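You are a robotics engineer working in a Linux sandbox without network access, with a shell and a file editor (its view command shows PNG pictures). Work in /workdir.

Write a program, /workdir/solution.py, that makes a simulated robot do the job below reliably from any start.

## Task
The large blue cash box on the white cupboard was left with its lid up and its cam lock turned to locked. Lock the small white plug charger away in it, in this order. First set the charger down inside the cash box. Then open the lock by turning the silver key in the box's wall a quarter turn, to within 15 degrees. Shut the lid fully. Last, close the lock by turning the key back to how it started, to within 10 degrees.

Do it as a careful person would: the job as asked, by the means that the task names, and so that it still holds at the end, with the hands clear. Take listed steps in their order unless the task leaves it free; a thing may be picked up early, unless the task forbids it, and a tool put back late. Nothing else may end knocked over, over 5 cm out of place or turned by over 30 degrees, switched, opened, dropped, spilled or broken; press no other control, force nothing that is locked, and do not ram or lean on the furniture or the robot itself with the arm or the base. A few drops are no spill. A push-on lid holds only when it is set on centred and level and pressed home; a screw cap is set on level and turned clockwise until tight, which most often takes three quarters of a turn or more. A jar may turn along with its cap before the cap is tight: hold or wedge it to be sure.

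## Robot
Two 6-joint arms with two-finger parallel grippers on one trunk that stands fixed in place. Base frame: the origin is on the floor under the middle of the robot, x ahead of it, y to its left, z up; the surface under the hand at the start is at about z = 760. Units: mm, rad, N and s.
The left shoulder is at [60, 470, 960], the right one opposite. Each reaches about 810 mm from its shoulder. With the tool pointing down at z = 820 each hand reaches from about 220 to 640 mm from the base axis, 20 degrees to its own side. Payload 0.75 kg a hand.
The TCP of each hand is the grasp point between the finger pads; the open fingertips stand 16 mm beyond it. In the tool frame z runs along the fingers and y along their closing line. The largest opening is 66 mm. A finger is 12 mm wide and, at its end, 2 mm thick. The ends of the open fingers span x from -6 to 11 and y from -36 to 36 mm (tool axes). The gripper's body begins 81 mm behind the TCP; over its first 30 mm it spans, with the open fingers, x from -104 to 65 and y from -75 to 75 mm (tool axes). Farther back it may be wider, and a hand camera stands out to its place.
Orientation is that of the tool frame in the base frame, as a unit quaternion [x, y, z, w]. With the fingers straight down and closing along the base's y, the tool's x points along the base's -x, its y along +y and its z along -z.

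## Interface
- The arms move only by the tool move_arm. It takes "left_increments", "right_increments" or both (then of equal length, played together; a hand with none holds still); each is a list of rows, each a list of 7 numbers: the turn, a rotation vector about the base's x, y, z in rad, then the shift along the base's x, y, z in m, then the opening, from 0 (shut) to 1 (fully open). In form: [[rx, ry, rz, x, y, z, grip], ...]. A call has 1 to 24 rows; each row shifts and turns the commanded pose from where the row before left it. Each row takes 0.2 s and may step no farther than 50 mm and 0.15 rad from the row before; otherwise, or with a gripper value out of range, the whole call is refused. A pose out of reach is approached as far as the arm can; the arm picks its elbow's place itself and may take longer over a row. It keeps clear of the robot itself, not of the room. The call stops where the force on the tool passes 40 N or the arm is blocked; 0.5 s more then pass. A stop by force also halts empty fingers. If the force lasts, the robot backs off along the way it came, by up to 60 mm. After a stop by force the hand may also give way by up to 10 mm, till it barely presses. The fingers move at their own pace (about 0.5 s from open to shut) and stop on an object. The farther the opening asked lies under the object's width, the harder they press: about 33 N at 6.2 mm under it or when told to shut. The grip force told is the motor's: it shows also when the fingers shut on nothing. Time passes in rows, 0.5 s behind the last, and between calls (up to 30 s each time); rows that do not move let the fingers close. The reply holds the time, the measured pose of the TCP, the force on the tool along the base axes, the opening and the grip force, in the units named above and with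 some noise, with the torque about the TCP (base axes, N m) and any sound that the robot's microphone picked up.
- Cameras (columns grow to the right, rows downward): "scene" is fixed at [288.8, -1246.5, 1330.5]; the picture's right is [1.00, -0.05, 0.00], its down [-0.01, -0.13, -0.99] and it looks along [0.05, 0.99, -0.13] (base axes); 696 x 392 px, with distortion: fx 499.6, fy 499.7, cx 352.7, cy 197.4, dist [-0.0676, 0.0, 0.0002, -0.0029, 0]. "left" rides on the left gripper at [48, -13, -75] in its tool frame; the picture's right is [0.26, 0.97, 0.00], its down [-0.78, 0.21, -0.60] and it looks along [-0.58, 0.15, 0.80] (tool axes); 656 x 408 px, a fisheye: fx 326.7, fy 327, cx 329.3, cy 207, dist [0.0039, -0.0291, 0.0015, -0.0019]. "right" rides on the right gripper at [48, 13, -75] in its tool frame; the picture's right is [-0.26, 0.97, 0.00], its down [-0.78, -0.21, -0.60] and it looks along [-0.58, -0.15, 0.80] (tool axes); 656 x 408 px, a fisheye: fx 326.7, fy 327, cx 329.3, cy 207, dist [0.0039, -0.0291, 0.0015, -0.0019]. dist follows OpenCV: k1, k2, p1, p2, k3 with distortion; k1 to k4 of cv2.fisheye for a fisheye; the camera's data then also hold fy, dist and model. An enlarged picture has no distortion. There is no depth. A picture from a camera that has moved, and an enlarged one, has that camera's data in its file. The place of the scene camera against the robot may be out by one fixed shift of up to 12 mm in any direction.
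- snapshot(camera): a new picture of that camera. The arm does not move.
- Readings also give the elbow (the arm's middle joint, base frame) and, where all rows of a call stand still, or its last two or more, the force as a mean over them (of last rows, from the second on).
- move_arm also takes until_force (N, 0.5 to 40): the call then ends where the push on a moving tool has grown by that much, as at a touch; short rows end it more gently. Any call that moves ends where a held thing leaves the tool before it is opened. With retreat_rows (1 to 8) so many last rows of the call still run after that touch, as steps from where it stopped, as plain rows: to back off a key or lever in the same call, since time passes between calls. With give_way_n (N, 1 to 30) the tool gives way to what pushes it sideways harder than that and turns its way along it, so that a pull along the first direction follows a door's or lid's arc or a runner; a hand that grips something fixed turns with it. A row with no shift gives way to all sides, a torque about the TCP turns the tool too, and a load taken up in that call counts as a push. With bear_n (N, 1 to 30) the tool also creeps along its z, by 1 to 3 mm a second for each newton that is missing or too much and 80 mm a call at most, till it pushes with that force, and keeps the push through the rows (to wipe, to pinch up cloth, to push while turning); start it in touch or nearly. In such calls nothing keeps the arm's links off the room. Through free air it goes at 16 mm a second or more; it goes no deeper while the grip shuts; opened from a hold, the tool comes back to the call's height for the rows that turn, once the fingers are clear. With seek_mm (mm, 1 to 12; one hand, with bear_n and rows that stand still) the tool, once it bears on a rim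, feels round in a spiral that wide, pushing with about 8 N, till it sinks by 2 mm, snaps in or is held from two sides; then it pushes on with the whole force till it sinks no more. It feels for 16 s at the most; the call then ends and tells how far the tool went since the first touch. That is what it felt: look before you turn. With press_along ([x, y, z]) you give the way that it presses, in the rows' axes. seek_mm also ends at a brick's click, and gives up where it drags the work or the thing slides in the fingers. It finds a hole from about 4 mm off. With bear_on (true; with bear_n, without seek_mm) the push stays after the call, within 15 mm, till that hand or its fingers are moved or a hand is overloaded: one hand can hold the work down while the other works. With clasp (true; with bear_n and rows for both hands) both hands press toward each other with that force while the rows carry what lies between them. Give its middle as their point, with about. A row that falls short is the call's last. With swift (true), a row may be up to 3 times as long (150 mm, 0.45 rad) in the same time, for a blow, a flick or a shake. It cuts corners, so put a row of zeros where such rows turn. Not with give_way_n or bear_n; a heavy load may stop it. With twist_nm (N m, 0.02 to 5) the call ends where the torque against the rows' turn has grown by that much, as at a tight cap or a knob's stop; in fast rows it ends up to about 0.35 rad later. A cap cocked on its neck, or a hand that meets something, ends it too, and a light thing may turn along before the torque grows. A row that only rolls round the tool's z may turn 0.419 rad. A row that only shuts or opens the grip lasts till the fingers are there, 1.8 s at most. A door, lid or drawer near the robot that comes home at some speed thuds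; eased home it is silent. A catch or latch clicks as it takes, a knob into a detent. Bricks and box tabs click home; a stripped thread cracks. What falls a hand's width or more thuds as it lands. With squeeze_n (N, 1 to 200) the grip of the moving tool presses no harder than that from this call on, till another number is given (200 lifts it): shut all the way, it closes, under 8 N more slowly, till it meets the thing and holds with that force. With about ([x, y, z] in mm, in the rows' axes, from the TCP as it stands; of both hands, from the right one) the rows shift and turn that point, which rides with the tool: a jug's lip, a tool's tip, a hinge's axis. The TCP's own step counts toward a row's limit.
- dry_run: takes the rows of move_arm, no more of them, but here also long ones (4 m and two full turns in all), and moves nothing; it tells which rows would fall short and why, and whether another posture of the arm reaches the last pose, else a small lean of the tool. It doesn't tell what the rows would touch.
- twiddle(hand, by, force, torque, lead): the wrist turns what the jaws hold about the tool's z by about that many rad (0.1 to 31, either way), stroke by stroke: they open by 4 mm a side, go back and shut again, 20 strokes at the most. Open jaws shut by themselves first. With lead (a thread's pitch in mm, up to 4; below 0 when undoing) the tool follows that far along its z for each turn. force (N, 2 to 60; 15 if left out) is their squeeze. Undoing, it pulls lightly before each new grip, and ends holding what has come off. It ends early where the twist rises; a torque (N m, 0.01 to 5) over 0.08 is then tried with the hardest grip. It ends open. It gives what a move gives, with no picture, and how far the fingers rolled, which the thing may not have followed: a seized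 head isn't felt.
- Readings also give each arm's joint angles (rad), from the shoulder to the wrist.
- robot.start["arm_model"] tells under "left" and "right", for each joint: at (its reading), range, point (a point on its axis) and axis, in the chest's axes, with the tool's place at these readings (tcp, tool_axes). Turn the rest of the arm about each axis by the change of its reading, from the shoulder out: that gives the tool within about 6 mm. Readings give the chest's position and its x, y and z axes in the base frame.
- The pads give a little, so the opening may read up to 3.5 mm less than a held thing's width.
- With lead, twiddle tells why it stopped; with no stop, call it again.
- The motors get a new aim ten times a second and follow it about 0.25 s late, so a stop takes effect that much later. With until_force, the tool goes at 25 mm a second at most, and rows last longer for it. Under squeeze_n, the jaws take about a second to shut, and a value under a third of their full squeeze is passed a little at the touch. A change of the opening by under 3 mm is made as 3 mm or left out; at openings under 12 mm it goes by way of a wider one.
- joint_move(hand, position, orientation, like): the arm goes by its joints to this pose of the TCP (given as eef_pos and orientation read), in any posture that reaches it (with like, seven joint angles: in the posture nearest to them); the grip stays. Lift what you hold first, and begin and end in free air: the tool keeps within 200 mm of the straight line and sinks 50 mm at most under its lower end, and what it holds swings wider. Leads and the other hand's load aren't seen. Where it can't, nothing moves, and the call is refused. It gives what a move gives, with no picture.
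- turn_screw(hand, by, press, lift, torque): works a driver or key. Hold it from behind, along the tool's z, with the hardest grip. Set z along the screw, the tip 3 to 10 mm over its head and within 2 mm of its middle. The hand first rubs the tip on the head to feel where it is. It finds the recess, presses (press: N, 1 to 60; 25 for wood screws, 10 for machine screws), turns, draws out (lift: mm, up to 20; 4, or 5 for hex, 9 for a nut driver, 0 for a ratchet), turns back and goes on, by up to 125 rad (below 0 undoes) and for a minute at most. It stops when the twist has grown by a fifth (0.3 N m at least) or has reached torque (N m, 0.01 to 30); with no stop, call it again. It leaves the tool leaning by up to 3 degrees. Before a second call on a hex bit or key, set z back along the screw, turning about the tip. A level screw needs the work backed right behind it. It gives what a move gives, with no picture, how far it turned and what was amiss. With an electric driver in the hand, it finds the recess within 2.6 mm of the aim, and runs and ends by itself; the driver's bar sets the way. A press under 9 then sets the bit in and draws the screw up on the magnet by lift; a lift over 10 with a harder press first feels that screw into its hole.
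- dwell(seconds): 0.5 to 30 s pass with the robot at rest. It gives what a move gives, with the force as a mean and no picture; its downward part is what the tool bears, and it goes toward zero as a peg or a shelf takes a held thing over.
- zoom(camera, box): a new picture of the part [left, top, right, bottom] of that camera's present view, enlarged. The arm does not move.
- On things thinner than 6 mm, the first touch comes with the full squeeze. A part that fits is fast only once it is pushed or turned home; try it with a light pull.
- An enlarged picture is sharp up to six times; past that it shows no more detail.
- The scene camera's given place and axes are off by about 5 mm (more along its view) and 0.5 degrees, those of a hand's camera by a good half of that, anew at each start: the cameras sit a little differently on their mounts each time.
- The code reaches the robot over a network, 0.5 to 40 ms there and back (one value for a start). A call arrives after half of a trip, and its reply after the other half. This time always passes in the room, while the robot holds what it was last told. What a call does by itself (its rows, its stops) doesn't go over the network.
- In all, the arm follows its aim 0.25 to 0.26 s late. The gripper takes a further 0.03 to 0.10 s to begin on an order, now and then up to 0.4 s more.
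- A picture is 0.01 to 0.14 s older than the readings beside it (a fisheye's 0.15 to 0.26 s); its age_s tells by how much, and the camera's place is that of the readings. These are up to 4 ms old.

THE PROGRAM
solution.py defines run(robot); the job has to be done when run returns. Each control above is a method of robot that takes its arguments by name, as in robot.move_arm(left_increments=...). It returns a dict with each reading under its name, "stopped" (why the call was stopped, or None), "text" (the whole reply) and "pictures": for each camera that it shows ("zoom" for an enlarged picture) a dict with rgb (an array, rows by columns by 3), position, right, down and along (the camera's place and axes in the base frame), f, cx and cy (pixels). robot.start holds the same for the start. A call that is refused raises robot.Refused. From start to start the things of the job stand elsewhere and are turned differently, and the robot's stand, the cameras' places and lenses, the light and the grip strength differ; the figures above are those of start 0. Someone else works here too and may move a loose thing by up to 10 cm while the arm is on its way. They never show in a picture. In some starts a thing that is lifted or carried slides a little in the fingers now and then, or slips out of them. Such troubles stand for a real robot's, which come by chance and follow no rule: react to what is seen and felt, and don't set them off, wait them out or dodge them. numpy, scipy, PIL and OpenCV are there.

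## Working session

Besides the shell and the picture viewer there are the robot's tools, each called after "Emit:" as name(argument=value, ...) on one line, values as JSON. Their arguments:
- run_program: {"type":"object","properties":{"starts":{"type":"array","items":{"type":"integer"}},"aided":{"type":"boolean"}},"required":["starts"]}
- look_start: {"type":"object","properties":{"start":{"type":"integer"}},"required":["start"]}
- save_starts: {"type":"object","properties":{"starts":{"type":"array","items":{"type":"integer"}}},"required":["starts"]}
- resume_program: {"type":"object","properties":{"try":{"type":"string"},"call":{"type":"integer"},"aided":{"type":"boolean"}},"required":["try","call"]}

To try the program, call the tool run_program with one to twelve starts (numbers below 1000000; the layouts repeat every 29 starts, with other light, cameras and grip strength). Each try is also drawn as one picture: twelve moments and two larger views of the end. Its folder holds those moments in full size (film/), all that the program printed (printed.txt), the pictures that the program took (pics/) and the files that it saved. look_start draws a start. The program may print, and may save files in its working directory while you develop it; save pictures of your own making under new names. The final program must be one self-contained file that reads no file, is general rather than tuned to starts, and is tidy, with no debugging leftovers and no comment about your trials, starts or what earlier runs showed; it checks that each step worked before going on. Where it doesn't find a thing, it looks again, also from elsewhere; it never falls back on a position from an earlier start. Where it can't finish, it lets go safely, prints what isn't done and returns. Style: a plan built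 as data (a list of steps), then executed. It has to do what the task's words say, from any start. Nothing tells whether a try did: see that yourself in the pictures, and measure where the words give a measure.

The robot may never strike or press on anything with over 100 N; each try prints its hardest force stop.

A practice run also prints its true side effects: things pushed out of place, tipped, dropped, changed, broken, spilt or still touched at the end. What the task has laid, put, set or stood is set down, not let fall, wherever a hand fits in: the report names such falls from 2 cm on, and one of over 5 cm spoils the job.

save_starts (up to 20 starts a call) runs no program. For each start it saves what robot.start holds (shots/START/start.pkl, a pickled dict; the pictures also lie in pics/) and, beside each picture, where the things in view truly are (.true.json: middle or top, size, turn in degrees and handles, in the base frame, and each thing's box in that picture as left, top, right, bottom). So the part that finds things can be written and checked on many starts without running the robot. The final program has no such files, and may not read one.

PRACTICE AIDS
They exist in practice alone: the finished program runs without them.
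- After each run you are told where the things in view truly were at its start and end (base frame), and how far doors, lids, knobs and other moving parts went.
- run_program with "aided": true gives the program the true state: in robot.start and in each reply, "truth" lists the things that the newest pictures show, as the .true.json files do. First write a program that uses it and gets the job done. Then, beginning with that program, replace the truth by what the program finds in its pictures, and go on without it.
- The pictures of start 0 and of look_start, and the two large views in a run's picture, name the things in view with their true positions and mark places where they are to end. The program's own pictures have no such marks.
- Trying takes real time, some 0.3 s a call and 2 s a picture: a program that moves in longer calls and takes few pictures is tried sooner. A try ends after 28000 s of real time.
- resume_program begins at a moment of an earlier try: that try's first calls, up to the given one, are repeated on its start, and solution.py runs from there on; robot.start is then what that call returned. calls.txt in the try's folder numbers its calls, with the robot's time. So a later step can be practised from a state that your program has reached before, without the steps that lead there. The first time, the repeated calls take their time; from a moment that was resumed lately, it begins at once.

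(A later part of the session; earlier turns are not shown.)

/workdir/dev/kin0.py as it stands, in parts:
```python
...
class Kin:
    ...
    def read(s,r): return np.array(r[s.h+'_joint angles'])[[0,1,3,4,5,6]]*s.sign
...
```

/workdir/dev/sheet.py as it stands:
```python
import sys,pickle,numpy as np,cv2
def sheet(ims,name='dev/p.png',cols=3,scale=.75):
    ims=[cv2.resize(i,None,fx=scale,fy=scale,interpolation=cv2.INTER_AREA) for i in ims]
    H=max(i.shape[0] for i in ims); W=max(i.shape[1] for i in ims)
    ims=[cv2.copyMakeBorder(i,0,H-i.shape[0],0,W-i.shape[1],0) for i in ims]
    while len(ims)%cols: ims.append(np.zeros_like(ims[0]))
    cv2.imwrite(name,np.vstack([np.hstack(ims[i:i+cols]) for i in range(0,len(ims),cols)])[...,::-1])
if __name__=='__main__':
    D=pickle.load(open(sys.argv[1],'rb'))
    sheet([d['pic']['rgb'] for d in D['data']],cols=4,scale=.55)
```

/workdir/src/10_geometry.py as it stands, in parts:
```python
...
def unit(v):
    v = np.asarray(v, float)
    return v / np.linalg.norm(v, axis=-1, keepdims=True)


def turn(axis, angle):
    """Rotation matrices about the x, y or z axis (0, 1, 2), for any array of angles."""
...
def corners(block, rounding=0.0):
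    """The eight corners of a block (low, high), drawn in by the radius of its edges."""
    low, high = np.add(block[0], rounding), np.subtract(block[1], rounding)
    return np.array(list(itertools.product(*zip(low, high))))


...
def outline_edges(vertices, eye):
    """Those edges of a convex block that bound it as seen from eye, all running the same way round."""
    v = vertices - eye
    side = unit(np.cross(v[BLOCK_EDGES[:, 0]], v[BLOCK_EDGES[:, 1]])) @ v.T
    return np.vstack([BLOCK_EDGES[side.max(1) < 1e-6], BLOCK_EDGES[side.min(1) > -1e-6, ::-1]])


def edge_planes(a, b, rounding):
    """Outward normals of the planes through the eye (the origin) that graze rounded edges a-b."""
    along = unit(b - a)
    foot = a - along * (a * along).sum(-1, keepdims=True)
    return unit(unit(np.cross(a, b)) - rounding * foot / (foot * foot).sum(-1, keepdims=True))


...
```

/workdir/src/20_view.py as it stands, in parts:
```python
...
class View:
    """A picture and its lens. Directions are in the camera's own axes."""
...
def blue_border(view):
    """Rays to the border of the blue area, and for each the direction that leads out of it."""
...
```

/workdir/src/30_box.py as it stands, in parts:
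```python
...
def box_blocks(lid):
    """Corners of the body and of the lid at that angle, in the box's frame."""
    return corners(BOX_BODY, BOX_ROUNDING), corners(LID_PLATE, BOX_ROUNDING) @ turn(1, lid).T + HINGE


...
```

```bash
cd /workdir; cat src/20_view.py src/30_box.py; cat dev/common.py dev/t_box1.py
```

```text
# ---------------------------------------------------------------- pictures

Eye = namedtuple("Eye", "position axes")  # a camera's place; axes: right, down, along as columns


class View:
    """A picture and its lens. Directions are in the camera's own axes."""

    def __init__(self, picture, hidden=None):
        self.rgb = cv2.GaussianBlur(np.float32(picture["rgb"]), (0, 0), 0.8)
        self.size = np.array(self.rgb.shape[1::-1])
        self.eye = Eye(np.array(picture["position"], float),
                       unit([picture[name] for name in ("right", "down", "along")]).T)
        self.focal = np.array([picture["f"], picture.get("fy", picture["f"])], float)
        self.centre = np.array([picture["cx"], picture["cy"]], float)
        self.fisheye = picture.get("model") == "fisheye"
        self.dist = np.array(picture.get("dist", np.zeros(5)), float)
        self.clear = np.zeros(self.rgb.shape[:2], bool)  # where the room is to be seen
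        self.clear[4:-4, 4:-4] = True
        if self.fisheye:
            v, u = np.indices(self.clear.shape)
            self.clear &= np.hypot(u - self.centre[0], v - self.centre[1]) < 0.97 * self.focal[0]
        if hidden is not None:
            self.hide(hidden)

    def hide(self, spheres):
        """Marks what lies behind spheres (x, y, z, radius) as not to be seen."""
        mask = np.uint8(self.clear)
        around = np.linspace(0, 2 * np.pi, 12, endpoint=False)[:, None]
        for *centre, radius in spheres[spheres[:, 2] > 0]:
            across = unit(np.cross(centre, Y))
            ring = np.cos(around) * across + np.sin(around) * unit(np.cross(centre, across))
            cv2.fillConvexPoly(mask, np.int32(self.pixels(centre + radius * ring)), 0)
        self.clear = mask > 0

    def pixels(self, directions):
        x, y, z = np.moveaxis(np.asarray(directions, float), -1, 0)
        if self.fisheye:
            r = np.hypot(x, y) + 1e-9
            angle = np.minimum(np.arctan2(r, z), 1.5)
            scale = angle * np.polyval([*self.dist[::-1], 1], angle ** 2) / r
            return np.stack([x * scale, y * scale], -1) * self.focal + self.centre
        k1, k2, p1, p2, k3 = self.dist
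        x, y = x / np.maximum(z, 1e-3), y / np.maximum(z, 1e-3)
        r2 = np.minimum(x * x + y * y, 1.5)
        scale = np.polyval([k3, k2, k1, 1], r2)
        bent = [x * scale + 2 * p1 * x * y + p2 * (r2 + 2 * x * x),
                y * scale + 2 * p2 * x * y + p1 * (r2 + 2 * y * y)]
        return np.stack(bent, -1) * self.focal + self.centre

    def rays(self, pixels):
        matrix = np.array([[self.focal[0], 0, self.centre[0]], [0, self.focal[1], self.centre[1]], Z])
        undo = cv2.fisheye.undistortPoints if self.fisheye else cv2.undistortPoints
        flat = undo(np.array(pixels, float).reshape(-1, 1, 2), matrix, self.dist).reshape(-1, 2)
        return unit(np.column_stack([flat, np.ones(len(flat))]))

    def project(self, points, eye=None):
        eye = eye or self.eye
        return self.pixels((points - eye.position) @ eye.axes)

    def shows(self, pixels):
        return sample(self.clear, pixels, order=0)

    def blue(self):
        """Mask of the box's paint."""
        r, g, b = np.moveaxis(self.rgb, -1, 0)
        return (b - np.maximum(g, r)) / (r + g + b + 25) > 0.085


def sample(image, pixels, order=1):
    """Values of an image at any array of pixels (column, row); zero outside."""
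    if image.ndim == 3:
        return np.stack([sample(image[..., c], pixels, order) for c in range(image.shape[2])], -1)
    return map_coordinates(image, [pixels[..., 1], pixels[..., 0]], order=order)


def colour_steps(view, pixels, normals, offsets):
    """Size of the change of colour across a line, at offsets (pixels) along each normal."""
    spots = pixels[:, None] + offsets[:, None] * normals[:, None]
    return np.linalg.norm(sample(view.rgb, spots + 0.7 * normals[:, None])
                          - sample(view.rgb, spots - 0.7 * normals[:, None]), axis=-1)


def blue_border(view):
    """Rays to the border of the blue area, and for each the direction that leads out of it."""
    mask = cv2.morphologyEx(np.uint8(view.blue()), cv2.MORPH_OPEN, np.ones((3, 3), np.uint8))
    contours = [c[::2, 0] for c in cv2.findContours(mask, cv2.RETR_LIST, cv2.CHAIN_APPROX_NONE)[0]
                if len(c) > 30]
    pixels = np.vstack(contours + [np.zeros((1, 2))]).astype(float)
    pixels = pixels[view.shows(pixels)]
    if len(pixels) < 20:
        return np.zeros((0, 3)), np.zeros((0, 3))
    slope = np.dstack(np.gradient(cv2.GaussianBlur(np.float32(mask), (0, 0), 1.5))[::-1])
    normals = unit(-sample(slope, pixels) + 1e-9)
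    offsets = np.arange(-1.5, 3.6, 0.25)
    pixels += normals * offsets[colour_steps(view, pixels, normals, offsets).argmax(1), None]
    rays = view.rays(pixels)
    along = view.rays(pixels + normals[:, ::-1] * [-1, 1]) - rays
    return rays, unit(np.cross(along, rays))


# ---------------------------------------------------------------- the box in a picture

BoxFit = namedtuple("BoxFit", "values covariance support agreement")


def box_blocks(lid):
    """Corners of the body and of the lid at that angle, in the box's frame."""
    return corners(BOX_BODY, BOX_ROUNDING), corners(LID_PLATE, BOX_ROUNDING) @ turn(1, lid).T + HINGE


def seen_from(eye, box):
    """The eye in the frame of a box."""
    return Eye(box.local(eye.position), box.axes.T @ eye.axes)


def box_cover(rays, eye, lid):
    """Which of the rays meet the box; the eye is in the box's frame."""
    cover = np.zeros(len(rays), bool)
    for block in box_blocks(lid):
        a, b = (block - eye.position)[outline_edges(block, eye.position).T]
        cover |= (rays @ (edge_planes(a, b, BOX_ROUNDING) @ eye.axes).T < 0).all(1)
    return cover


def box_agreement(view, eye, lid):
    """Overlap, from 0 to 1, of the blue area with the box as it would look."""
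    v, u = np.nonzero(view.clear[::5, ::5])
    u, v = 5 * u, 5 * v
    cover = box_cover(view.rays(np.column_stack([u, v])), eye, lid)
    blue = view.blue()[v, u]
    return (cover & blue).sum() / max((cover | blue).sum(), 1)


def fit_box(view, model, prior, covariance, first=None, widest=40.0):
    """Fits the box's outline to the blue border.

    model(values) gives the eye in the box's frame and the lid's angle; prior and covariance are
    what is known of the values. Support is the number of border points that lie on the outline.
    """
    rays, outward = blue_border(view)
    focal, stiffness = view.focal[0], np.linalg.inv(covariance)
    nudges = np.diag(np.sqrt(np.diag(covariance))) * 1e-4
    values = np.array(prior if first is None else first, float)

    def edges_at(v, edges):
        eye, lid = model(v)
        return ((np.vstack(box_blocks(lid)) - eye.position) @ eye.axes)[edges.T]

    for width in [*np.geomspace(widest, 1.5, 12), 1.5, 1.5]:
        eye, lid = model(values)
        edges = np.vstack([outline_edges(block, eye.position) + 8 * i
                           for i, block in enumerate(box_blocks(lid))])
        a, b = edges_at(values, edges)
        planes = edge_planes(a, b, BOX_ROUNDING)
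        beyond = np.maximum(rays @ unit(np.cross(a, planes)).T, rays @ unit(np.cross(planes, b)).T)
        miss = focal * np.hypot(rays @ planes.T, np.maximum(beyond, 0))
        miss[outward @ planes.T < 0.85] = np.inf
        edge = miss.argmin(1)
        weight = np.maximum(1 - (miss.min(1) / (2 * width)) ** 2, 0) ** 2
        weight /= (width / 1.5) ** 2 * (1 + np.bincount(edge, weight, len(edges))[edge] / 15)
        offset = focal * (rays * planes[edge]).sum(1)
        slopes = np.column_stack([
            (focal * (rays * edge_planes(*edges_at(values + n, edges), BOX_ROUNDING)[edge]).sum(1) - offset)
            / n.sum() for n in nudges])
        information = 2 * slopes.T * weight @ slopes + stiffness
        values -= np.linalg.solve(information, 2 * slopes.T * weight @ offset + stiffness @ (values - prior))
    support = int((miss.min(1) < 2).sum())
    return BoxFit(values, np.linalg.inv(information), support, box_agreement(view, *model(values)))

import pickle,glob,time,json,sys,os
for f in sorted(glob.glob('/workdir/src/*.py')): exec(compile(open(f).read(),f,'exec'))
sys.path.insert(0,'/workdir/dev')
from sheet import sheet
def draw_box(view,eye,lid,im=None):
    im=np.uint8(255*(view.rgb/255)**.7).copy() if im is None else im
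    t=np.linspace(0,1,30)[:,None]
    for b in box_blocks(lid):
        for i,j in BLOCK_EDGES:
            p=view.project(b[i]+t*(b[j]-b[i]),eye); cv2.polylines(im,[np.int32(np.clip(p,-2000,2000)*16)],False,(255,255,0),1,cv2.LINE_AA,4)
    return im
exec(open('/workdir/dev/common.py').read())
exec(open('/workdir/dev/kin0.py').read()); exec(open('/workdir/dev/plan0.py').read())
ims=[]; allfits=[]
for f in sorted(glob.glob('runs/010_start*/data.pkl')):
    D=pickle.load(open(f,'rb')); box=Place([*D['o'],np.arctan2(D['R'][1,0],D['R'][0,0])]); out=[]
    for d in D['data']:
        v=View(d['pic']); R=Rotation.from_quat(d['o']).as_matrix()
        S,nf=hand_spheres(d['gap'],1); S=S[:nf].copy(); S[:,:3]=(S[:,:3]@R.T+d['p']-v.eye.position)@v.eye.axes; S[:,3]=S[:,3]*1.25+3; v.hide(S)
        W=np.array(d['p'])-150*R[:,2]
        def model(x,v=v,W=W):
            Q=rotation(x[3:6]); return seen_from(Eye(W+x[:3]+Q@(v.eye.position-W),Q@v.eye.axes),box),x[6]
        t=time.time(); r=fit_box(v,model,np.r_[np.zeros(6),LID_UP],np.diag(np.r_[10,10,10,.05,.05,.05,.02]**2))
        out.append(f"{d['tag']}{r.support}/{r.agreement:.2f}")
        allfits.append((f,d,v,model,r,box))
        if sys.argv[1] in f:
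            im=draw_box(v,*model(r.values)); im[~v.clear]//=2; ims.append(im)
    print(f,*out,time.time()-t)
sheet(ims,cols=4,scale=.55)
```

```bash
cd /workdir; cat dev/kin0.py dev/plan0.py; cat solution.py | tail -120
```

```text
import numpy as np, cv2, pickle, time
from scipy.spatial.transform import Rotation as Rot
def unit(v):
    v=np.asarray(v,float); return v/np.linalg.norm(v,axis=-1,keepdims=True)
def rv(v): return Rot.from_rotvec(v).as_matrix()
def frame(z,y):
    z=unit(z); y=np.asarray(y,float); y=unit(y-z*np.dot(y,z)); return np.column_stack([np.cross(y,z),y,z])
def rax(i,a):
    a=np.asarray(a,float); M=np.zeros(a.shape+(3,3)); j,k=(i+1)%3,(i+2)%3
    M[...,i,i]=1; M[...,j,j]=M[...,k,k]=np.cos(a); M[...,k,j]=np.sin(a); M[...,j,k]=-np.sin(a); return M
TOOL=np.array([[0,0,1.],[0,1,0],[-1,0,0]])
class Kin:
    def __init__(s,hand):
        s.S=np.array([60,470 if hand=='left' else -470,960.]); s.sign=np.array([-1,1,1,-1,1,-1.]) if hand=='left' else np.ones(6); s.h=hand
        s.U=np.array([60,0,300.]); s.F=300.; s.T=199.9
    def read(s,r): return np.array(r[s.h+'_joint angles'])[[0,1,3,4,5,6]]*s.sign
    def chain(s,q):
        q=np.asarray(q,float)
        R0=rax(2,q[...,0]); R1=R0@rax(1,q[...,1]); E=s.S+R1@s.U
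        R2=R1@rax(1,q[...,2]-np.pi/2); W=E+R2[...,0]*s.F
        R3=R2@rax(0,q[...,3]); R4=R3@rax(1,q[...,4]); R5=R4@rax(0,q[...,5])
        P=W+R5[...,0]*s.T
        axes=np.stack([R0[...,2],R1[...,1],R1[...,1],R2[...,0],R3[...,1],R5[...,0]],-2)
        pts=np.stack([s.S+0*E,s.S+0*E,E,W,W,W],-2)
        return P,R5@TOOL,axes,pts
    def fk(s,q): return s.chain(q)[:2]
    def jac(s,q):
        P,R,a,p=s.chain(q); return np.vstack([np.cross(a,P-p).T,a.T])
    def ik(s,P,R):
        W=P-R[...,2]*s.T-s.S; r=np.hypot(W[...,0],W[...,1]); d=np.hypot(r,W[...,2]); u=np.linalg.norm(s.U); o=np.arctan2(s.U[0],s.U[2])
        q0=np.arctan2(W[...,1],W[...,0])
        with np.errstate(invalid='ignore'):
            a=np.arccos((u*u+d*d-s.F**2)/(2*u*d)); b=np.arccos((d*d-u*u-s.F**2)/(2*u*s.F))
        q1=np.pi/2-np.arctan2(W[...,2],r)-a-o; q2=b+o
        M=np.swapaxes(rax(2,q0)@rax(1,q1+q2-np.pi/2),-1,-2)@R@TOOL.T
        q4=np.arccos(np.clip(M[...,0,0],-1,1)); q3=np.arctan2(M[...,1,0],-M[...,2,0]); q5=np.arctan2(M[...,0,1],M[...,0,2])
        return np.stack([q0,q1,q2,q3,q4,q5],-1)
def truth(rep,name):
    for t in rep.get('truth',[]) or []:
        if t['name']==name: return t
class JA:
    def __init__(s,robot,hand):
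        s.r=robot; s.h=hand; s.k=Kin(hand); s.last=robot.start; s.aim=s.k.read(s.last); s.g=1.; s.log=[]
    def go(s,q,g=None,hold=0,speed=1.,**kw):
        g=s.g if g is None else g
        t=np.linspace(0,1,41)[:,None]; P,R=s.k.fk(s.aim+t*(q-s.aim))
        n=int(max(1,np.ceil(np.linalg.norm(np.diff(P,axis=0),axis=1).max()*40/(30*speed)),np.ceil(np.abs(q-s.aim).max()/(.12*speed)),np.ceil(Rot.from_matrix(R[1:]@np.swapaxes(R[:-1],1,2)).magnitude().max()*40/(.12*speed))))
        t=np.linspace(0,1,n+1)[:,None]; P,R=s.k.fk(s.aim+t*(q-s.aim))
        rows=np.hstack([Rot.from_matrix(R[1:]@np.swapaxes(R[:-1],1,2)).as_rotvec(),np.diff(P,axis=0)/1000,np.full((n,1),g)]).tolist()+[[0]*6+[g]]*hold
        for i in range(0,len(rows),24):
            s.last=s.r.move_arm(**{s.h+'_increments':rows[i:i+24]},**kw)
            if s.last['stopped']: print('STOP',s.last['stopped']); break
        s.aim=np.array(q); s.g=g
        s.log.append((s.aim.copy(),s.k.read(s.last),np.array(s.last[s.h+'_ft_force']),np.array(s.last[s.h+'_ft_torque']),s.last['clock'],np.array(s.last[s.h+'_eef_pos'])))
        return s.last
def hand_spheres(gap,side):
    out=[]; z=14.5
    Z=[-70,-50,-35,-12,0,8,16]
    while z>-70:
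        x0,x1,y0,y1=[np.interp(z,Z,v) for v in ([-20,-27,-22,-14,-10,-7,-4],[22,29,22,16,12,10,7],[6,4,3,1,.5,0,0],[26,26,23,14,9,5,2])]
        r=max(1.5,(y1-y0)/2)
        for x in np.linspace(x0+r,x1-r,3): 
            for s in (-1,1): out.append([x,s*(gap/2+(y0+y1)/2),z,r])
        z-=1.5*r
    nf=len(out)
    out+=[[x,y,-93,12.5] for x in (-9,10) for y in np.linspace(-63,63,7)]
    out+=[[x,y,z,1] for x in (-19,21) for y in (-74,74) for z in (-82,-105)]
    out+=[[-5,0,-118,29],[0,0,-150,30],[0,0,-185,32],[0,0,-200,32],[-85,0,-118,27],[-50,0,-120,17],[54,-13*side,-77,15],[33,-13*side,-84,10]]
    return np.array(out),nf
def sdbox(p,lo,hi):
    d=np.maximum(np.array(lo)-p,p-np.array(hi)); return np.linalg.norm(np.maximum(d,0),axis=-1)+np.minimum(d.max(-1),0)
class W0:
    def __init__(s,start):
        T={}
        k=truth(start,'cash box key'); l=truth(start,'cash box lid')
        X=unit(np.array(l['pivot'][:2]+[0])-np.array(k['pivot'][:2]+[0])); s.R=np.column_stack([X,np.cross([0,0,1],X),[0,0,1]])
        s.o=np.array(k['pivot'])+90*X-[0,0,50]; s.lid=np.radians(85); c=truth(start,'plug charger'); s.ch=np.array(c['centre'])
    def pt(s,p): return s.o+s.R@np.array(p,float)
    def clear(s,k,q,gap=66):
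        P,R,a,pts=k.chain(q); S,nf=hand_spheres(gap,1 if k.h=='left' else -1)
        C=P[:,None]+S[:,:3]@np.swapaxes(R,1,2); t=np.linspace(0,1,8)[:,None]
        C=np.concatenate([C,pts[:,2,None]+t*(pts[:,3]-pts[:,2])[:,None],k.S+(.4+.6*t)*(pts[:,2]-k.S)[:,None]],1); r=np.r_[S[:,3],[32]*16]
        B=(C-s.o)@s.R
        d=np.minimum(B[...,2],sdbox(B,[-90,-125,0],[90,125,70]))
        d=np.minimum(d,sdbox(B,[-123,-12,38],[-90,12,62]))
        d=np.minimum(d,sdbox((B-[91,0,72])@rax(1,s.lid),[-186,-125,-2],[0,125,4]))
        d=np.minimum(d,640-C[...,1]); d=np.minimum(d,np.linalg.norm(C-s.ch,axis=-1)-30)
        d[:,:-16]=np.minimum(d[:,:-16],np.linalg.norm(C[:,:-16]-k.S,axis=-1)-110)
        return (d-r).min(1)
    def route(s,k,qa,qb,gap,rng):
        t=np.linspace(0,1,30)[:,None]
        m=min(30,s.clear(k,np.array([qa,qb]),gap).min()-4)
        ok=lambda a,b: s.clear(k,a+t*(b-a),gap).min()>m
        if ok(qa,qb): return [qb]
        for i in range(400):
            v=qa+rng.random()*(qb-qa)+rng.normal(size=6)*.1*(1+i/50)-np.array([0,.2,.1,0,0,0])
            if valid(v) and ok(qa,v) and ok(v,qb): return [v,qb]
LO=np.array([-3,-1.7,.35,-2.95,.25,-2.95]); HI=np.array([3,1.15,2.9,2.95,2.1,2.95])
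def valid(q): return ((q>LO)&(q<HI)).all(-1)
    def __init__(s,hand):
        s.S=np.array([60,470 if hand=='left' else -470,960.]); s.sign=np.array([-1,1,1,-1,1,-1.]) if hand=='left' else np.ones(6); s.h=hand
        s.U=np.array([60,0,300.]); s.F=300.; s.T=199.9
    def read(s,r): return np.array(r[s.h+'_joint angles'])[[0,1,3,4,5,6]]*s.sign
    def chain(s,q):
        q=np.asarray(q,float)
        R0=rax(2,q[...,0]); R1=R0@rax(1,q[...,1]); E=s.S+R1@s.U
        R2=R1@rax(1,q[...,2]-np.pi/2); W=E+R2[...,0]*s.F
        R3=R2@rax(0,q[...,3]); R4=R3@rax(1,q[...,4]); R5=R4@rax(0,q[...,5])
        P=W+R5[...,0]*s.T
        axes=np.stack([R0[...,2],R1[...,1],R1[...,1],R2[...,0],R3[...,1],R5[...,0]],-2)
        pts=np.stack([s.S+0*E,s.S+0*E,E,W,W,W],-2)
        return P,R5@TOOL,axes,pts
    def fk(s,q): return s.chain(q)[:2]
    def jac(s,q):
        P,R,a,p=s.chain(q); return np.vstack([np.cross(a,P-p).T,a.T])
    def ik(s,P,R):
        W=P-R[...,2]*s.T-s.S; r=np.hypot(W[...,0],W[...,1]); d=np.hypot(r,W[...,2]); u=np.linalg.norm(s.U); o=np.arctan2(s.U[0],s.U[2])
        q0=np.arctan2(W[...,1],W[...,0])
        with np.errstate(invalid='ignore'):
            a=np.arccos((u*u+d*d-s.F**2)/(2*u*d)); b=np.arccos((d*d-u*u-s.F**2)/(2*u*s.F))
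        q1=np.pi/2-np.arctan2(W[...,2],r)-a-o; q2=b+o
        M=np.swapaxes(rax(2,q0)@rax(1,q1+q2-np.pi/2),-1,-2)@R@TOOL.T
        q4=np.arccos(np.clip(M[...,0,0],-1,1)); q3=np.arctan2(M[...,1,0],-M[...,2,0]); q5=np.arctan2(M[...,0,1],M[...,0,2])
        return np.stack([q0,q1,q2,q3,q4,q5],-1)
def truth(rep,name):
    for t in rep.get('truth',[]) or []:
        if t['name']==name: return t
class JA:
    def __init__(s,robot,hand):
        s.r=robot; s.h=hand; s.k=Kin(hand); s.last=robot.start; s.aim=s.k.read(s.last); s.g=1.; s.log=[]
    def go(s,q,g=None,hold=0,speed=1.,**kw):
        g=s.g if g is None else g
        t=np.linspace(0,1,41)[:,None]; P,R=s.k.fk(s.aim+t*(q-s.aim))
        n=int(max(1,np.ceil(np.linalg.norm(np.diff(P,axis=0),axis=1).max()*40/(30*speed)),np.ceil(np.abs(q-s.aim).max()/(.12*speed)),np.ceil(Rot.from_matrix(R[1:]@np.swapaxes(R[:-1],1,2)).magnitude().max()*40/(.12*speed))))
        t=np.linspace(0,1,n+1)[:,None]; P,R=s.k.fk(s.aim+t*(q-s.aim))
        rows=np.hstack([Rot.from_matrix(R[1:]@np.swapaxes(R[:-1],1,2)).as_rotvec(),np.diff(P,axis=0)/1000,np.full((n,1),g)]).tolist()+[[0]*6+[g]]*hold
        for i in range(0,len(rows),24):
            s.last=s.r.move_arm(**{s.h+'_increments':rows[i:i+24]},**kw)
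            if s.last['stopped']: print('STOP',s.last['stopped']); break
        s.aim=np.array(q); s.g=g
        s.log.append((s.aim.copy(),s.k.read(s.last),np.array(s.last[s.h+'_ft_force']),np.array(s.last[s.h+'_ft_torque']),s.last['clock'],np.array(s.last[s.h+'_eef_pos'])))
        return s.last
def hand_spheres(gap,side):
    out=[]; z=14.5
    Z=[-70,-50,-35,-12,0,8,16]
    while z>-70:
        x0,x1,y0,y1=[np.interp(z,Z,v) for v in ([-20,-27,-22,-14,-10,-7,-4],[22,29,22,16,12,10,7],[6,4,3,1,.5,0,0],[26,26,23,14,9,5,2])]
        r=max(1.5,(y1-y0)/2)
        for x in np.linspace(x0+r,x1-r,3): 
            for s in (-1,1): out.append([x,s*(gap/2+(y0+y1)/2),z,r])
        z-=1.5*r
    nf=len(out)
    out+=[[x,y,-93,12.5] for x in (-9,10) for y in np.linspace(-63,63,7)]
    out+=[[x,y,z,1] for x in (-19,21) for y in (-74,74) for z in (-82,-105)]
    out+=[[-5,0,-118,29],[0,0,-150,30],[0,0,-185,32],[0,0,-200,32],[-85,0,-118,27],[-50,0,-120,17],[54,-13*side,-77,15],[33,-13*side,-84,10]]
    return np.array(out),nf
def sdbox(p,lo,hi):
    d=np.maximum(np.array(lo)-p,p-np.array(hi)); return np.linalg.norm(np.maximum(d,0),axis=-1)+np.minimum(d.max(-1),0)
class W0:
    def __init__(s,start):
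        T={}
        k=truth(start,'cash box key'); l=truth(start,'cash box lid')
        X=unit(np.array(l['pivot'][:2]+[0])-np.array(k['pivot'][:2]+[0])); s.R=np.column_stack([X,np.cross([0,0,1],X),[0,0,1]])
        s.o=np.array(k['pivot'])+90*X-[0,0,50]; s.lid=np.radians(85); c=truth(start,'plug charger'); s.ch=np.array(c['centre'])
    def pt(s,p): return s.o+s.R@np.array(p,float)
    def clear(s,k,q,gap=66):
        P,R,a,pts=k.chain(q); S,nf=hand_spheres(gap,1 if k.h=='left' else -1)
        C=P[:,None]+S[:,:3]@np.swapaxes(R,1,2); t=np.linspace(0,1,8)[:,None]
        C=np.concatenate([C,pts[:,2,None]+t*(pts[:,3]-pts[:,2])[:,None],k.S+(.4+.6*t)*(pts[:,2]-k.S)[:,None]],1); r=np.r_[S[:,3],[32]*16]
        B=(C-s.o)@s.R
        d=np.minimum(B[...,2],sdbox(B,[-90,-125,0],[90,125,70]))
        d=np.minimum(d,sdbox(B,[-123,-12,38],[-90,12,62]))
        d=np.minimum(d,sdbox((B-[91,0,72])@rax(1,s.lid),[-186,-125,-2],[0,125,4]))
        d=np.minimum(d,640-C[...,1]); d=np.minimum(d,np.linalg.norm(C-s.ch,axis=-1)-30)
        d[:,:-16]=np.minimum(d[:,:-16],np.linalg.norm(C[:,:-16]-k.S,axis=-1)-110)
        return (d-r).min(1)
    def route(s,k,qa,qb,gap,rng):
        t=np.linspace(0,1,30)[:,None]
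        m=min(30,s.clear(k,np.array([qa,qb]),gap).min()-4)
        ok=lambda a,b: s.clear(k,a+t*(b-a),gap).min()>m
        if ok(qa,qb): return [qb]
        for i in range(400):
            v=qa+rng.random()*(qb-qa)+rng.normal(size=6)*.1*(1+i/50)-np.array([0,.2,.1,0,0,0])
            if valid(v) and ok(qa,v) and ok(v,qb): return [v,qb]
LO=np.array([-3,-1.7,.35,-2.95,.25,-2.95]); HI=np.array([3,1.15,2.9,2.95,2.1,2.95])
def valid(q): return ((q>LO)&(q<HI)).all(-1)
def run(robot):
    robot.start['truth']=robot.snapshot(camera='scene')['truth']+robot.start['truth']
    w=W0(robot.start); rng=np.random.default_rng(int(w.o[0])); data=[]
    def visit(A,q,g,tag):
        r=w.route(A.k,A.aim,q,66,rng)
        if r is None: return
        for v in r: A.go(v,g=g,speed=1.2,hold=2*(v is q))
        s=robot.snapshot(camera=A.k.h)
        data.append(dict(tag=tag,hand=A.k.h,q=A.k.read(A.last),aim=A.aim,gap=A.last[A.k.h+'_finger_gap'],pic=s['pictures'][A.k.h],truth=s['truth'],p=A.last[A.k.h+'_eef_pos'],o=A.last[A.k.h+'_orientation']))
    def sample(A,target,dist,zf,m,n=3000):
        z=unit(zf(n)); y=unit(np.cross(z,rng.normal(size=(n,3)))); R=np.stack([np.cross(y,z),y,z],-1)
        P=target-z*rng.uniform(*dist,size=(n,1)); q=A.k.ik(P,R); q=q[valid(q)]
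        if len(q): q=q[w.clear(A.k,q)>m]
        return q
    L=JA(robot,'left'); Rr=JA(robot,'right')
    dn=lambda n: rng.normal(size=(n,3))*.45+[0,0,-1]
    for i in range(4):
        q=sample(L,w.pt([-30,0,50]),(100,200),dn,40)
        if len(q): visit(L,q[0],i%2,'box')
    for i in range(2):
        q=sample(L,w.ch,(70,200),dn,35)
        if len(q): visit(L,q[0],1,'ch')
    for A in (L,Rr):
        for i in range(6):
            q=sample(A,w.pt([-111,0,50]),(50,110),lambda n: (rng.normal(size=(n,3))*.25+[1,0,-.5])@w.R.T,22)
            if len(q): visit(A,q[0],.4,'key')
            if A is Rr and i==2: break
        if A is L: visit(L,L.k.read(robot.start),1,'home')
    for i in range(4):
        q=sample(Rr,w.ch,(50,200),dn,35)
        if len(q): visit(Rr,q[0],1,'ch')
    pickle.dump(dict(data=data,o=w.o,R=w.R,start={k:v for k,v in robot.start.items()}),open('data.pkl','wb'))
    print(len(data))
```

View /workdir/start0/pics/000_scene.png

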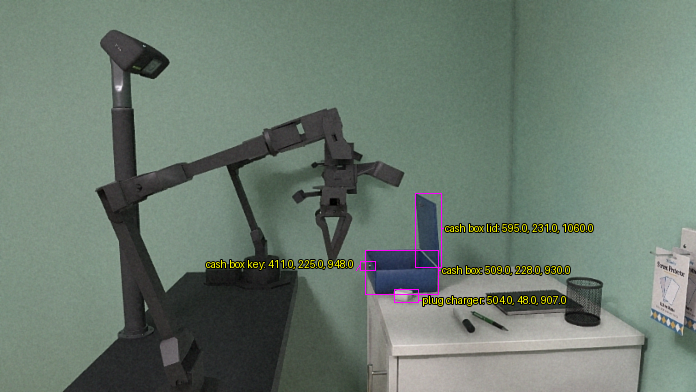

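```bash
cd /workdir; cat dev/sheet.py dev/t_blue.py; python3 -c "
import json
print(json.dumps(json.load(open('shots/0/pics/000_scene.true.json')))[:3000])"; ls shots/0 shots/0/pics
```

```text
import sys,pickle,numpy as np,cv2
def sheet(ims,name='dev/p.png',cols=3,scale=.75):
    ims=[cv2.resize(i,None,fx=scale,fy=scale,interpolation=cv2.INTER_AREA) for i in ims]
    H=max(i.shape[0] for i in ims); W=max(i.shape[1] for i in ims)
    ims=[cv2.copyMakeBorder(i,0,H-i.shape[0],0,W-i.shape[1],0) for i in ims]
    while len(ims)%cols: ims.append(np.zeros_like(ims[0]))
    cv2.imwrite(name,np.vstack([np.hstack(ims[i:i+cols]) for i in range(0,len(ims),cols)])[...,::-1])
if __name__=='__main__':
    D=pickle.load(open(sys.argv[1],'rb'))
    sheet([d['pic']['rgb'] for d in D['data']],cols=4,scale=.55)
exec(open('/workdir/dev/common.py').read())
ims=[]
def feat(v):
    r,g,b=np.moveaxis(v.rgb,-1,0); return (b-(.75*g+.25*r))/(r+g+b+25)
def show(p):
    v=View(p); f=feat(v)
    c=cv2.applyColorMap(np.uint8(np.clip((f+.05)/.3,0,1)*255),cv2.COLORMAP_TURBO)[...,::-1]
    ims.append(cv2.resize(p['rgb'],(656,408))); ims.append(cv2.resize(c,(656,408)))
for s,idx in ((13,(2,7,10)),(9,(7,9)),(25,(0,6)),(0,(1,))):
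    D=pickle.load(open(f'runs/010_start{s}/data.pkl','rb'))
    for i in idx: show(D['data'][i]['pic'])
for s in (9,11,13,25): show(pickle.load(open(f'shots/{s}/start.pkl','rb'))['pictures']['scene'])
sheet(ims,cols=4,scale=.55)
{"time_s": 0.0, "things": [{"name": "plug charger", "centre": [504.0, 48.0, 907.0], "size": [62.0, 36.0, 24.0], "yaw": -38.0, "tilt": 0, "foot_top_z": [895.0, 919.0], "box": [394, 289, 418, 302]}, {"name": "cash box key", "centre": [411.0, 225.0, 948.0], "handles": [[399.0, 225.0, 945.0]], "moves": "turns", "axis": [1.0, 0.03, 0.0], "pivot": [420.0, 225.0, 945.0], "now": 0.0, "shut_open": [0.0, 90.0], "box": [360, 261, 375, 270]}, {"name": "cash box lid", "centre": [595.0, 231.0, 1060.0], "handles": [[589.0, 170.0, 1150.0]], "moves": "turns", "axis": [-0.03, 1.0, 0.0], "pivot": [601.0, 231.0, 967.0], "now": 85.0, "shut_open": [0.0, 105.0], "box": [415, 193, 441, 267]}, {"name": "cash box", "centre": [509.0, 228.0, 930.0], "size": [250.0, 183.0, 70.0], "yaw": -88.0, "tilt": 0, "foot_top_z": [895.0, 965.0], "box": [365, 250, 438, 294]}]}
shots/0:
pics
start.pkl

shots/0/pics:
000_left.json
000_left.png
000_left.true.json
000_right.json
000_right.png
000_right.true.json
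000_scene.json
000_scene.png
000_scene.true.json
```

```bash
cd /workdir; cat > dev/t_blue.py <<'E'
exec(open('/workdir/dev/common.py').read())
ims=[]
def feat(v):
    r,g,b=np.moveaxis(v.rgb,-1,0); return (b-(.75*g+.25*r))/(r+g+b+25)
def show(p):
    v=View(p); f=feat(v)
    c=cv2.applyColorMap(np.uint8(np.clip((f+.05)/.3,0,1)*255),cv2.COLORMAP_TURBO)[...,::-1]
    ims.append(cv2.resize(c,(696,392)))
for s in range(29): show(pickle.load(open(f'shots/{s}/start.pkl','rb'))['pictures']['scene'])
sheet(ims,cols=5,scale=.5)
E
python3 dev/t_blue.py
```

```text
(no output)
```

View /workdir/dev/p.png

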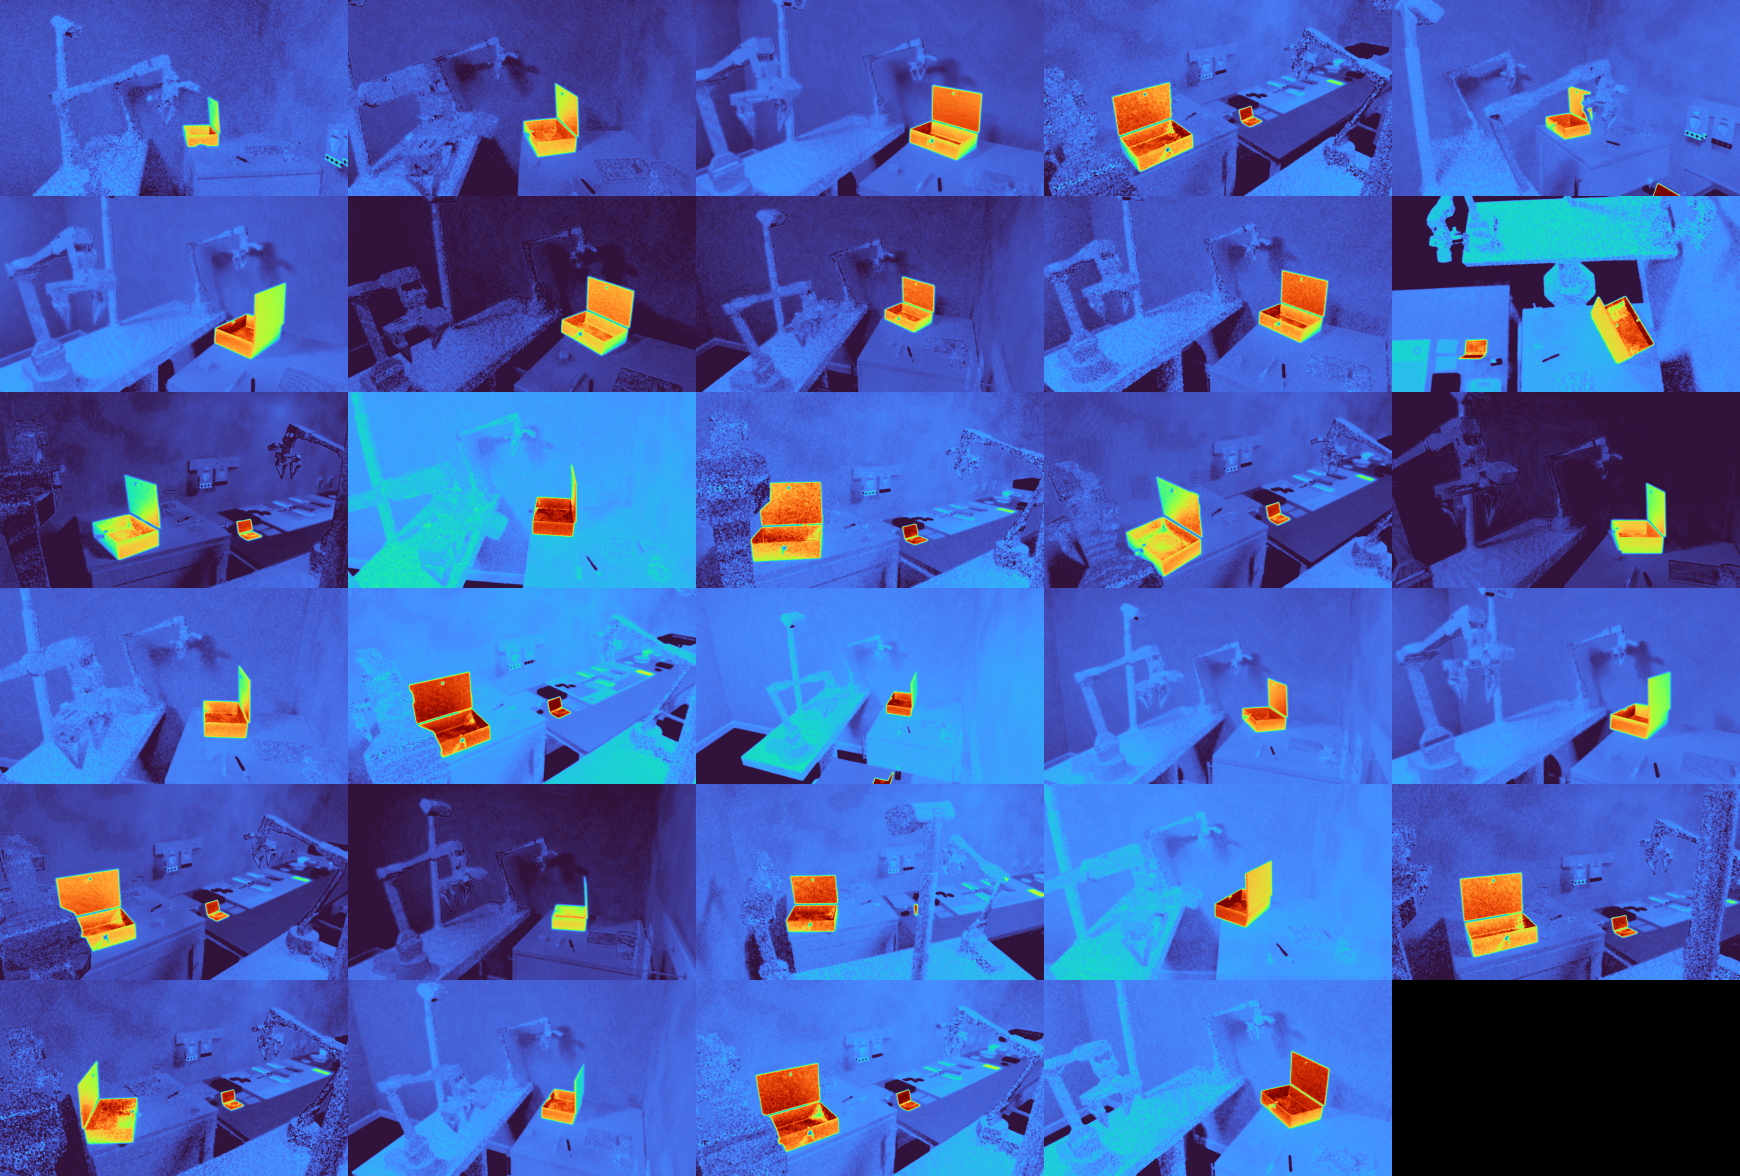

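```bash
cd /workdir; python3 - <<'E'
s=open('src/20_view.py').read()
s=s.replace('''        return (b - np.maximum(g, r)) / (r + g + b + 25) > 0.085
''','''        blueness = (b - 0.75 * g - 0.25 * r) / (r + g + b + 25)
        return blueness > max(np.median(blueness[blueness < 0.08]), -0.025) + 0.058
''')
open('src/20_view.py','w').write(s)
E
python3 dev/t_box1.py start13
```

```text
runs/010_start0/data.pkl box254/0.97 box494/0.97 box321/0.98 box377/0.98 ch102/0.93 ch343/0.98 key400/0.96 key354/0.98 key264/0.97 key184/0.97 key185/0.96 key218/0.96 home93/0.85 key350/0.95 key280/0.96 key300/0.97 ch147/0.98 ch72/0.99 ch275/0.97 ch58/0.97 0.03584694862365723
runs/010_start13/data.pkl box212/0.98 box450/0.98 box294/0.98 box392/0.97 ch0/0.00 ch0/0.00 key284/0.96 key387/0.95 key196/0.96 key227/0.95 key369/0.96 key381/0.93 home70/0.78 ch74/0.92 ch22/1.00 ch4/0.02 ch143/0.99 0.03112959861755371
runs/010_start17/data.pkl box218/0.97 box225/0.99 box223/0.99 box339/0.99 ch0/0.00 ch13/0.11 key295/0.95 key242/0.96 key252/0.97 key340/0.98 key276/0.96 key175/0.97 home0/0.00 key296/0.97 key495/0.98 key254/0.95 ch208/0.96 ch0/0.00 ch0/0.00 ch280/0.96 0.027045726776123047
runs/010_start2/data.pkl box183/0.99 box381/0.99 box296/0.99 box244/0.98 ch106/0.97 ch0/0.00 key239/0.95 key228/0.96 key278/0.98 key350/0.96 key295/0.96 key281/0.97 home52/0.89 key205/0.97 key208/0.96 key313/0.97 ch270/0.97 ch125/0.72 ch98/0.99 ch43/0.61 0.05309891700744629
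runs/010_start25/data.pkl box282/0.98 box369/0.99 box217/0.99 box248/0.99 ch0/0.00 ch0/0.00 key230/0.98 key408/0.97 key311/0.98 key321/0.98 key184/0.97 key264/0.97 home65/0.96 key308/0.98 key249/0.98 key227/0.97 ch0/0.00 ch44/0.98 ch0/0.00 ch0/0.00 0.05347394943237305
runs/010_start9/data.pkl box186/0.98 box440/0.98 box331/0.99 box436/0.97 ch0/0.00 ch0/0.00 key340/0.96 key401/0.93 key179/0.97 key162/0.96 key412/0.96 key250/0.95 home23/1.00 ch0/0.00 ch0/0.00 ch8/0.05 ch78/0.99 0.030456066131591797
```

View /workdir/dev/p.png

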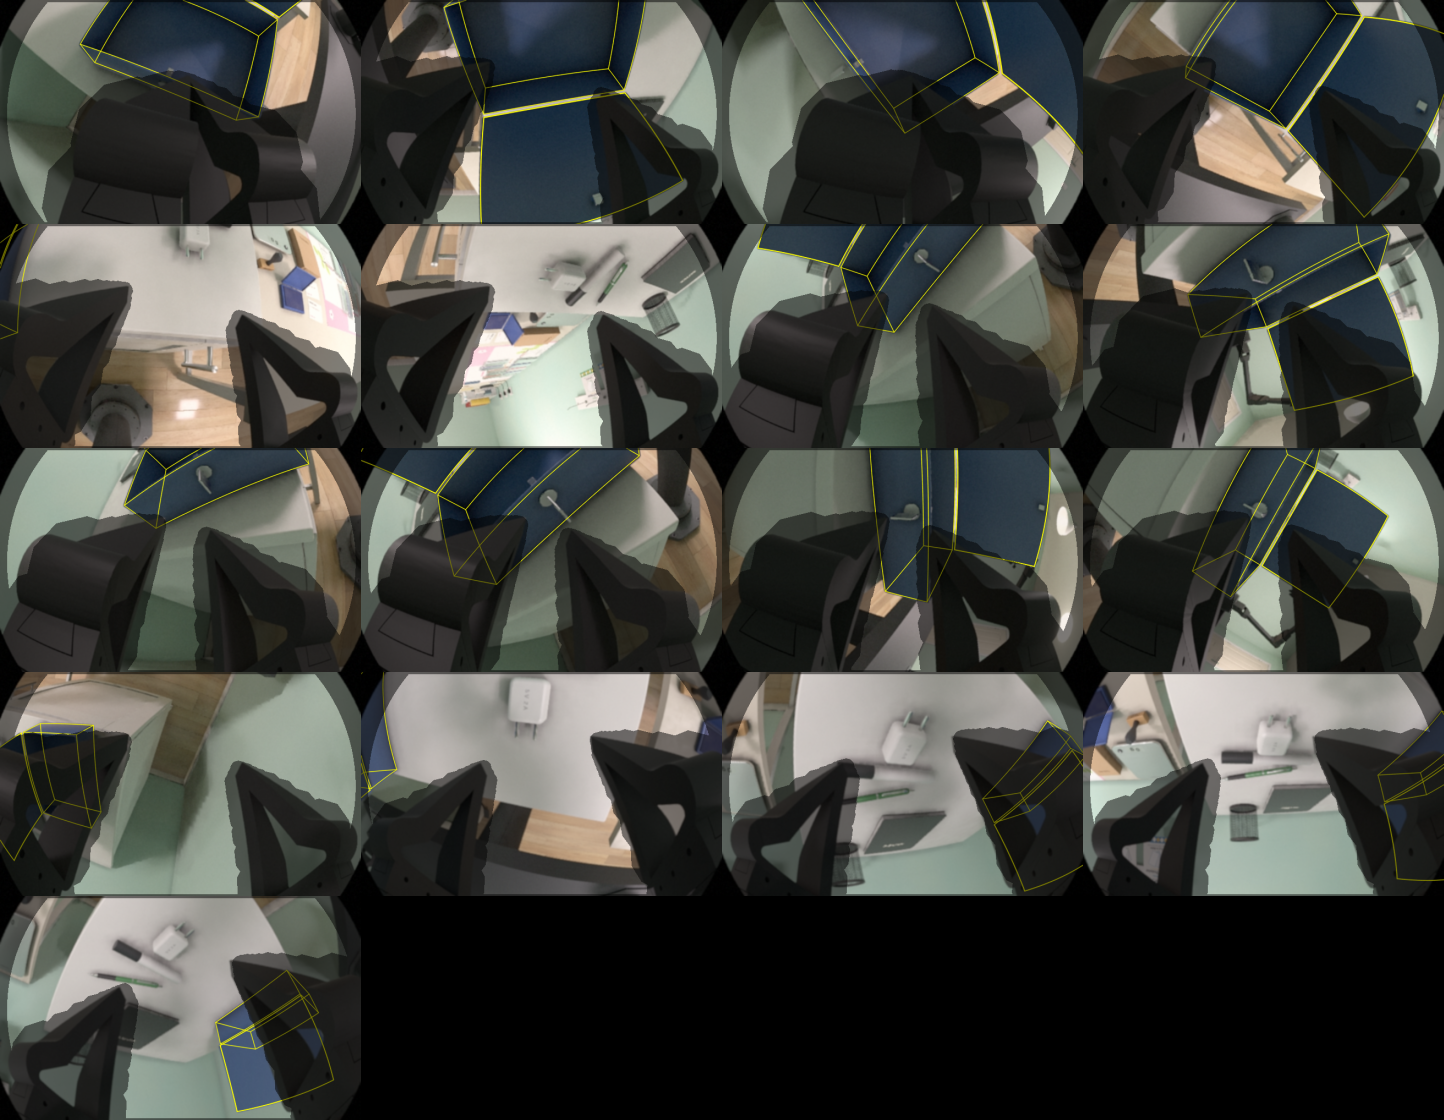

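```bash
cd /workdir; cat > dev/t_bundle.py <<'E'
import sys; sys.argv=['','none']
src=open('/workdir/dev/t_box1.py').read().replace('sheet(ims,cols=4,scale=.55)','').replace('print(f,*out,time.time()-t)','pass')
exec(src)
from scipy.optimize import least_squares
good=[a for a in allfits if a[4].support>170 and a[4].agreement>.9]
print(len(good))
obs=[]
for f,d,v,model,r,box in good:
    rays,outward=blue_border(v); eye,lid=model(r.values); focal=v.focal[0]
    edges=np.vstack([outline_edges(b,eye.position)+8*i for i,b in enumerate(box_blocks(lid))])
    a,b=((np.vstack(box_blocks(lid))-eye.position)@eye.axes)[edges.T]
    planes=edge_planes(a,b,BOX_ROUNDING)
    beyond=np.maximum(rays@unit(np.cross(a,planes)).T,rays@unit(np.cross(planes,b)).T)
    miss=focal*np.hypot(rays@planes.T,np.maximum(beyond,0)); miss[outward@planes.T<.85]=np.inf
    e=miss.argmin(1); ok=miss.min(1)<5
    obs.append([rays[ok],edges[e[ok]],model,r.values.copy()])
names='x0 x1 hy top bot lidx0 lidx1 lidhy lidz0 lidz1 round lidround bias lid'.split()
g0=np.array([-90,90,125,70,0,-186,0,125,-2,2,1.5,1.5,0,85.]); sg=np.array([.05,2,.05,2,2,5,5,3,3,3,2,2,2,1])
def res(g,x,o):
    rays,ed,model,_=o; eye,_=model(x); lid=g[13]*DEG
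    V=np.vstack([corners(([g[0],-g[2],g[4]],[g[1],g[2],g[3]]),g[10]),corners(([g[5],-g[7],g[8]],[g[6],g[7],g[9]]),g[11])@turn(1,lid).T+HINGE])
    a,b=((V-eye.position)@eye.axes)[ed.T]
    return 327*(rays*edge_planes(a,b,np.where(ed[:,:1]<8,g[10],g[11]))).sum(1)-g[12]
g=g0.copy(); P=np.diag(1/np.r_[10,10,10,.05,.05,.05]**2)
for it in range(15):
    H=np.diag(1/sg**2); B=H@(g-g0); keep=[]; allr=[]
    for o in obs:
        x=o[3]; r=res(g,x,o); allr.append(r); w=.15/(1+(r/.7)**2)
        Jg=np.column_stack([(res(g+1e-4*np.eye(len(g))[i],x,o)-r)/1e-4 for i in range(len(g))])
        Jx=np.column_stack([(res(g,x+1e-6*np.eye(7)[i],o)-r)/1e-6 for i in range(6)])
        A=Jx.T*w@Jx+P; C=Jx.T*w@Jg; bx=Jx.T*w@r+P@x[:6]
        H+=Jg.T*w@Jg-C.T@np.linalg.solve(A,C); B+=Jg.T*w@r-C.T@np.linalg.solve(A,bx); keep.append((A,C,bx))
    dg=-np.linalg.solve(H,B); g+=dg
    for o,(A,C,bx) in zip(obs,keep): o[3][:6]-=np.linalg.solve(A,bx+C@dg)
    if it in(0,14): print('mad',np.median(np.abs(np.concatenate(allr))))
for n,a,s in zip(names,g,np.sqrt(np.diag(np.linalg.inv(H)))): print(n,round(a,2),round(s,2))
E
python3 dev/t_bundle.py
```

```text
76
mad 54.00025445788485
mad 19.601335253158375
x0 -90.0 0.05
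x1 87.56 0.53
hy 124.99 0.05
top 74.12 1.02
bot 1.53 1.04
lidx0 -189.0 1.13
lidx1 -3.36 1.03
lidhy 126.72 0.35
lidz0 -2.36 0.57
lidz1 2.65 2.41
round 0.8 0.26
lidround -0.36 0.28
bias -1.39 0.08
lid 84.76 0.28
```

```bash
cd /workdir; sed -i 's/def model(x,v=v,W=W):/def model(x,v=v,W=W,box=box):/' dev/t_box1.py; python3 dev/t_bundle.py
```

```text
76
mad 0.4709129063397235
mad 0.1820247235374456
x0 -89.99 0.05
x1 89.12 0.34
hy 124.99 0.05
top 70.84 0.93
bot -0.3 0.89
lidx0 -185.39 0.95
lidx1 -1.08 0.97
lidhy 126.34 0.33
lidz0 -2.18 0.66
lidz1 5.93 0.89
round 2.38 0.63
lidround 1.83 1.19
bias -0.48 0.23
lid 84.91 0.16
```

```bash
cd /workdir; sed -i 's/sg=np.array(\[.05,2,.05,2,2,/sg=np.array([.05,.05,.05,.05,.05,/; s/,2,2,2,1\])/,2,2,2,.01])/' dev/t_bundle.py; python3 dev/t_bundle.py; ls runs/ | tr '\n' ' '
```

```text
76
mad 0.4709129063397235
mad 0.18664941914373268
x0 -89.98 0.05
x1 89.99 0.05
hy 125.0 0.05
top 70.02 0.05
bot -0.03 0.05
lidx0 -185.9 0.43
lidx1 -1.45 0.4
lidhy 126.36 0.33
lidz0 -0.7 0.57
lidz1 6.88 0.83
round 1.6 0.52
lidround 1.64 1.19
bias 0.09 0.17
lid 85.0 0.01
003_start0 004_start0 005_start0 006_start0 006_start11 006_start15 006_start16 006_start21 006_start24 007_start11 008_start11 008_start24 009_start11 009_start24 010_start0 010_start13 010_start17 010_start2 010_start25 010_start9 
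```

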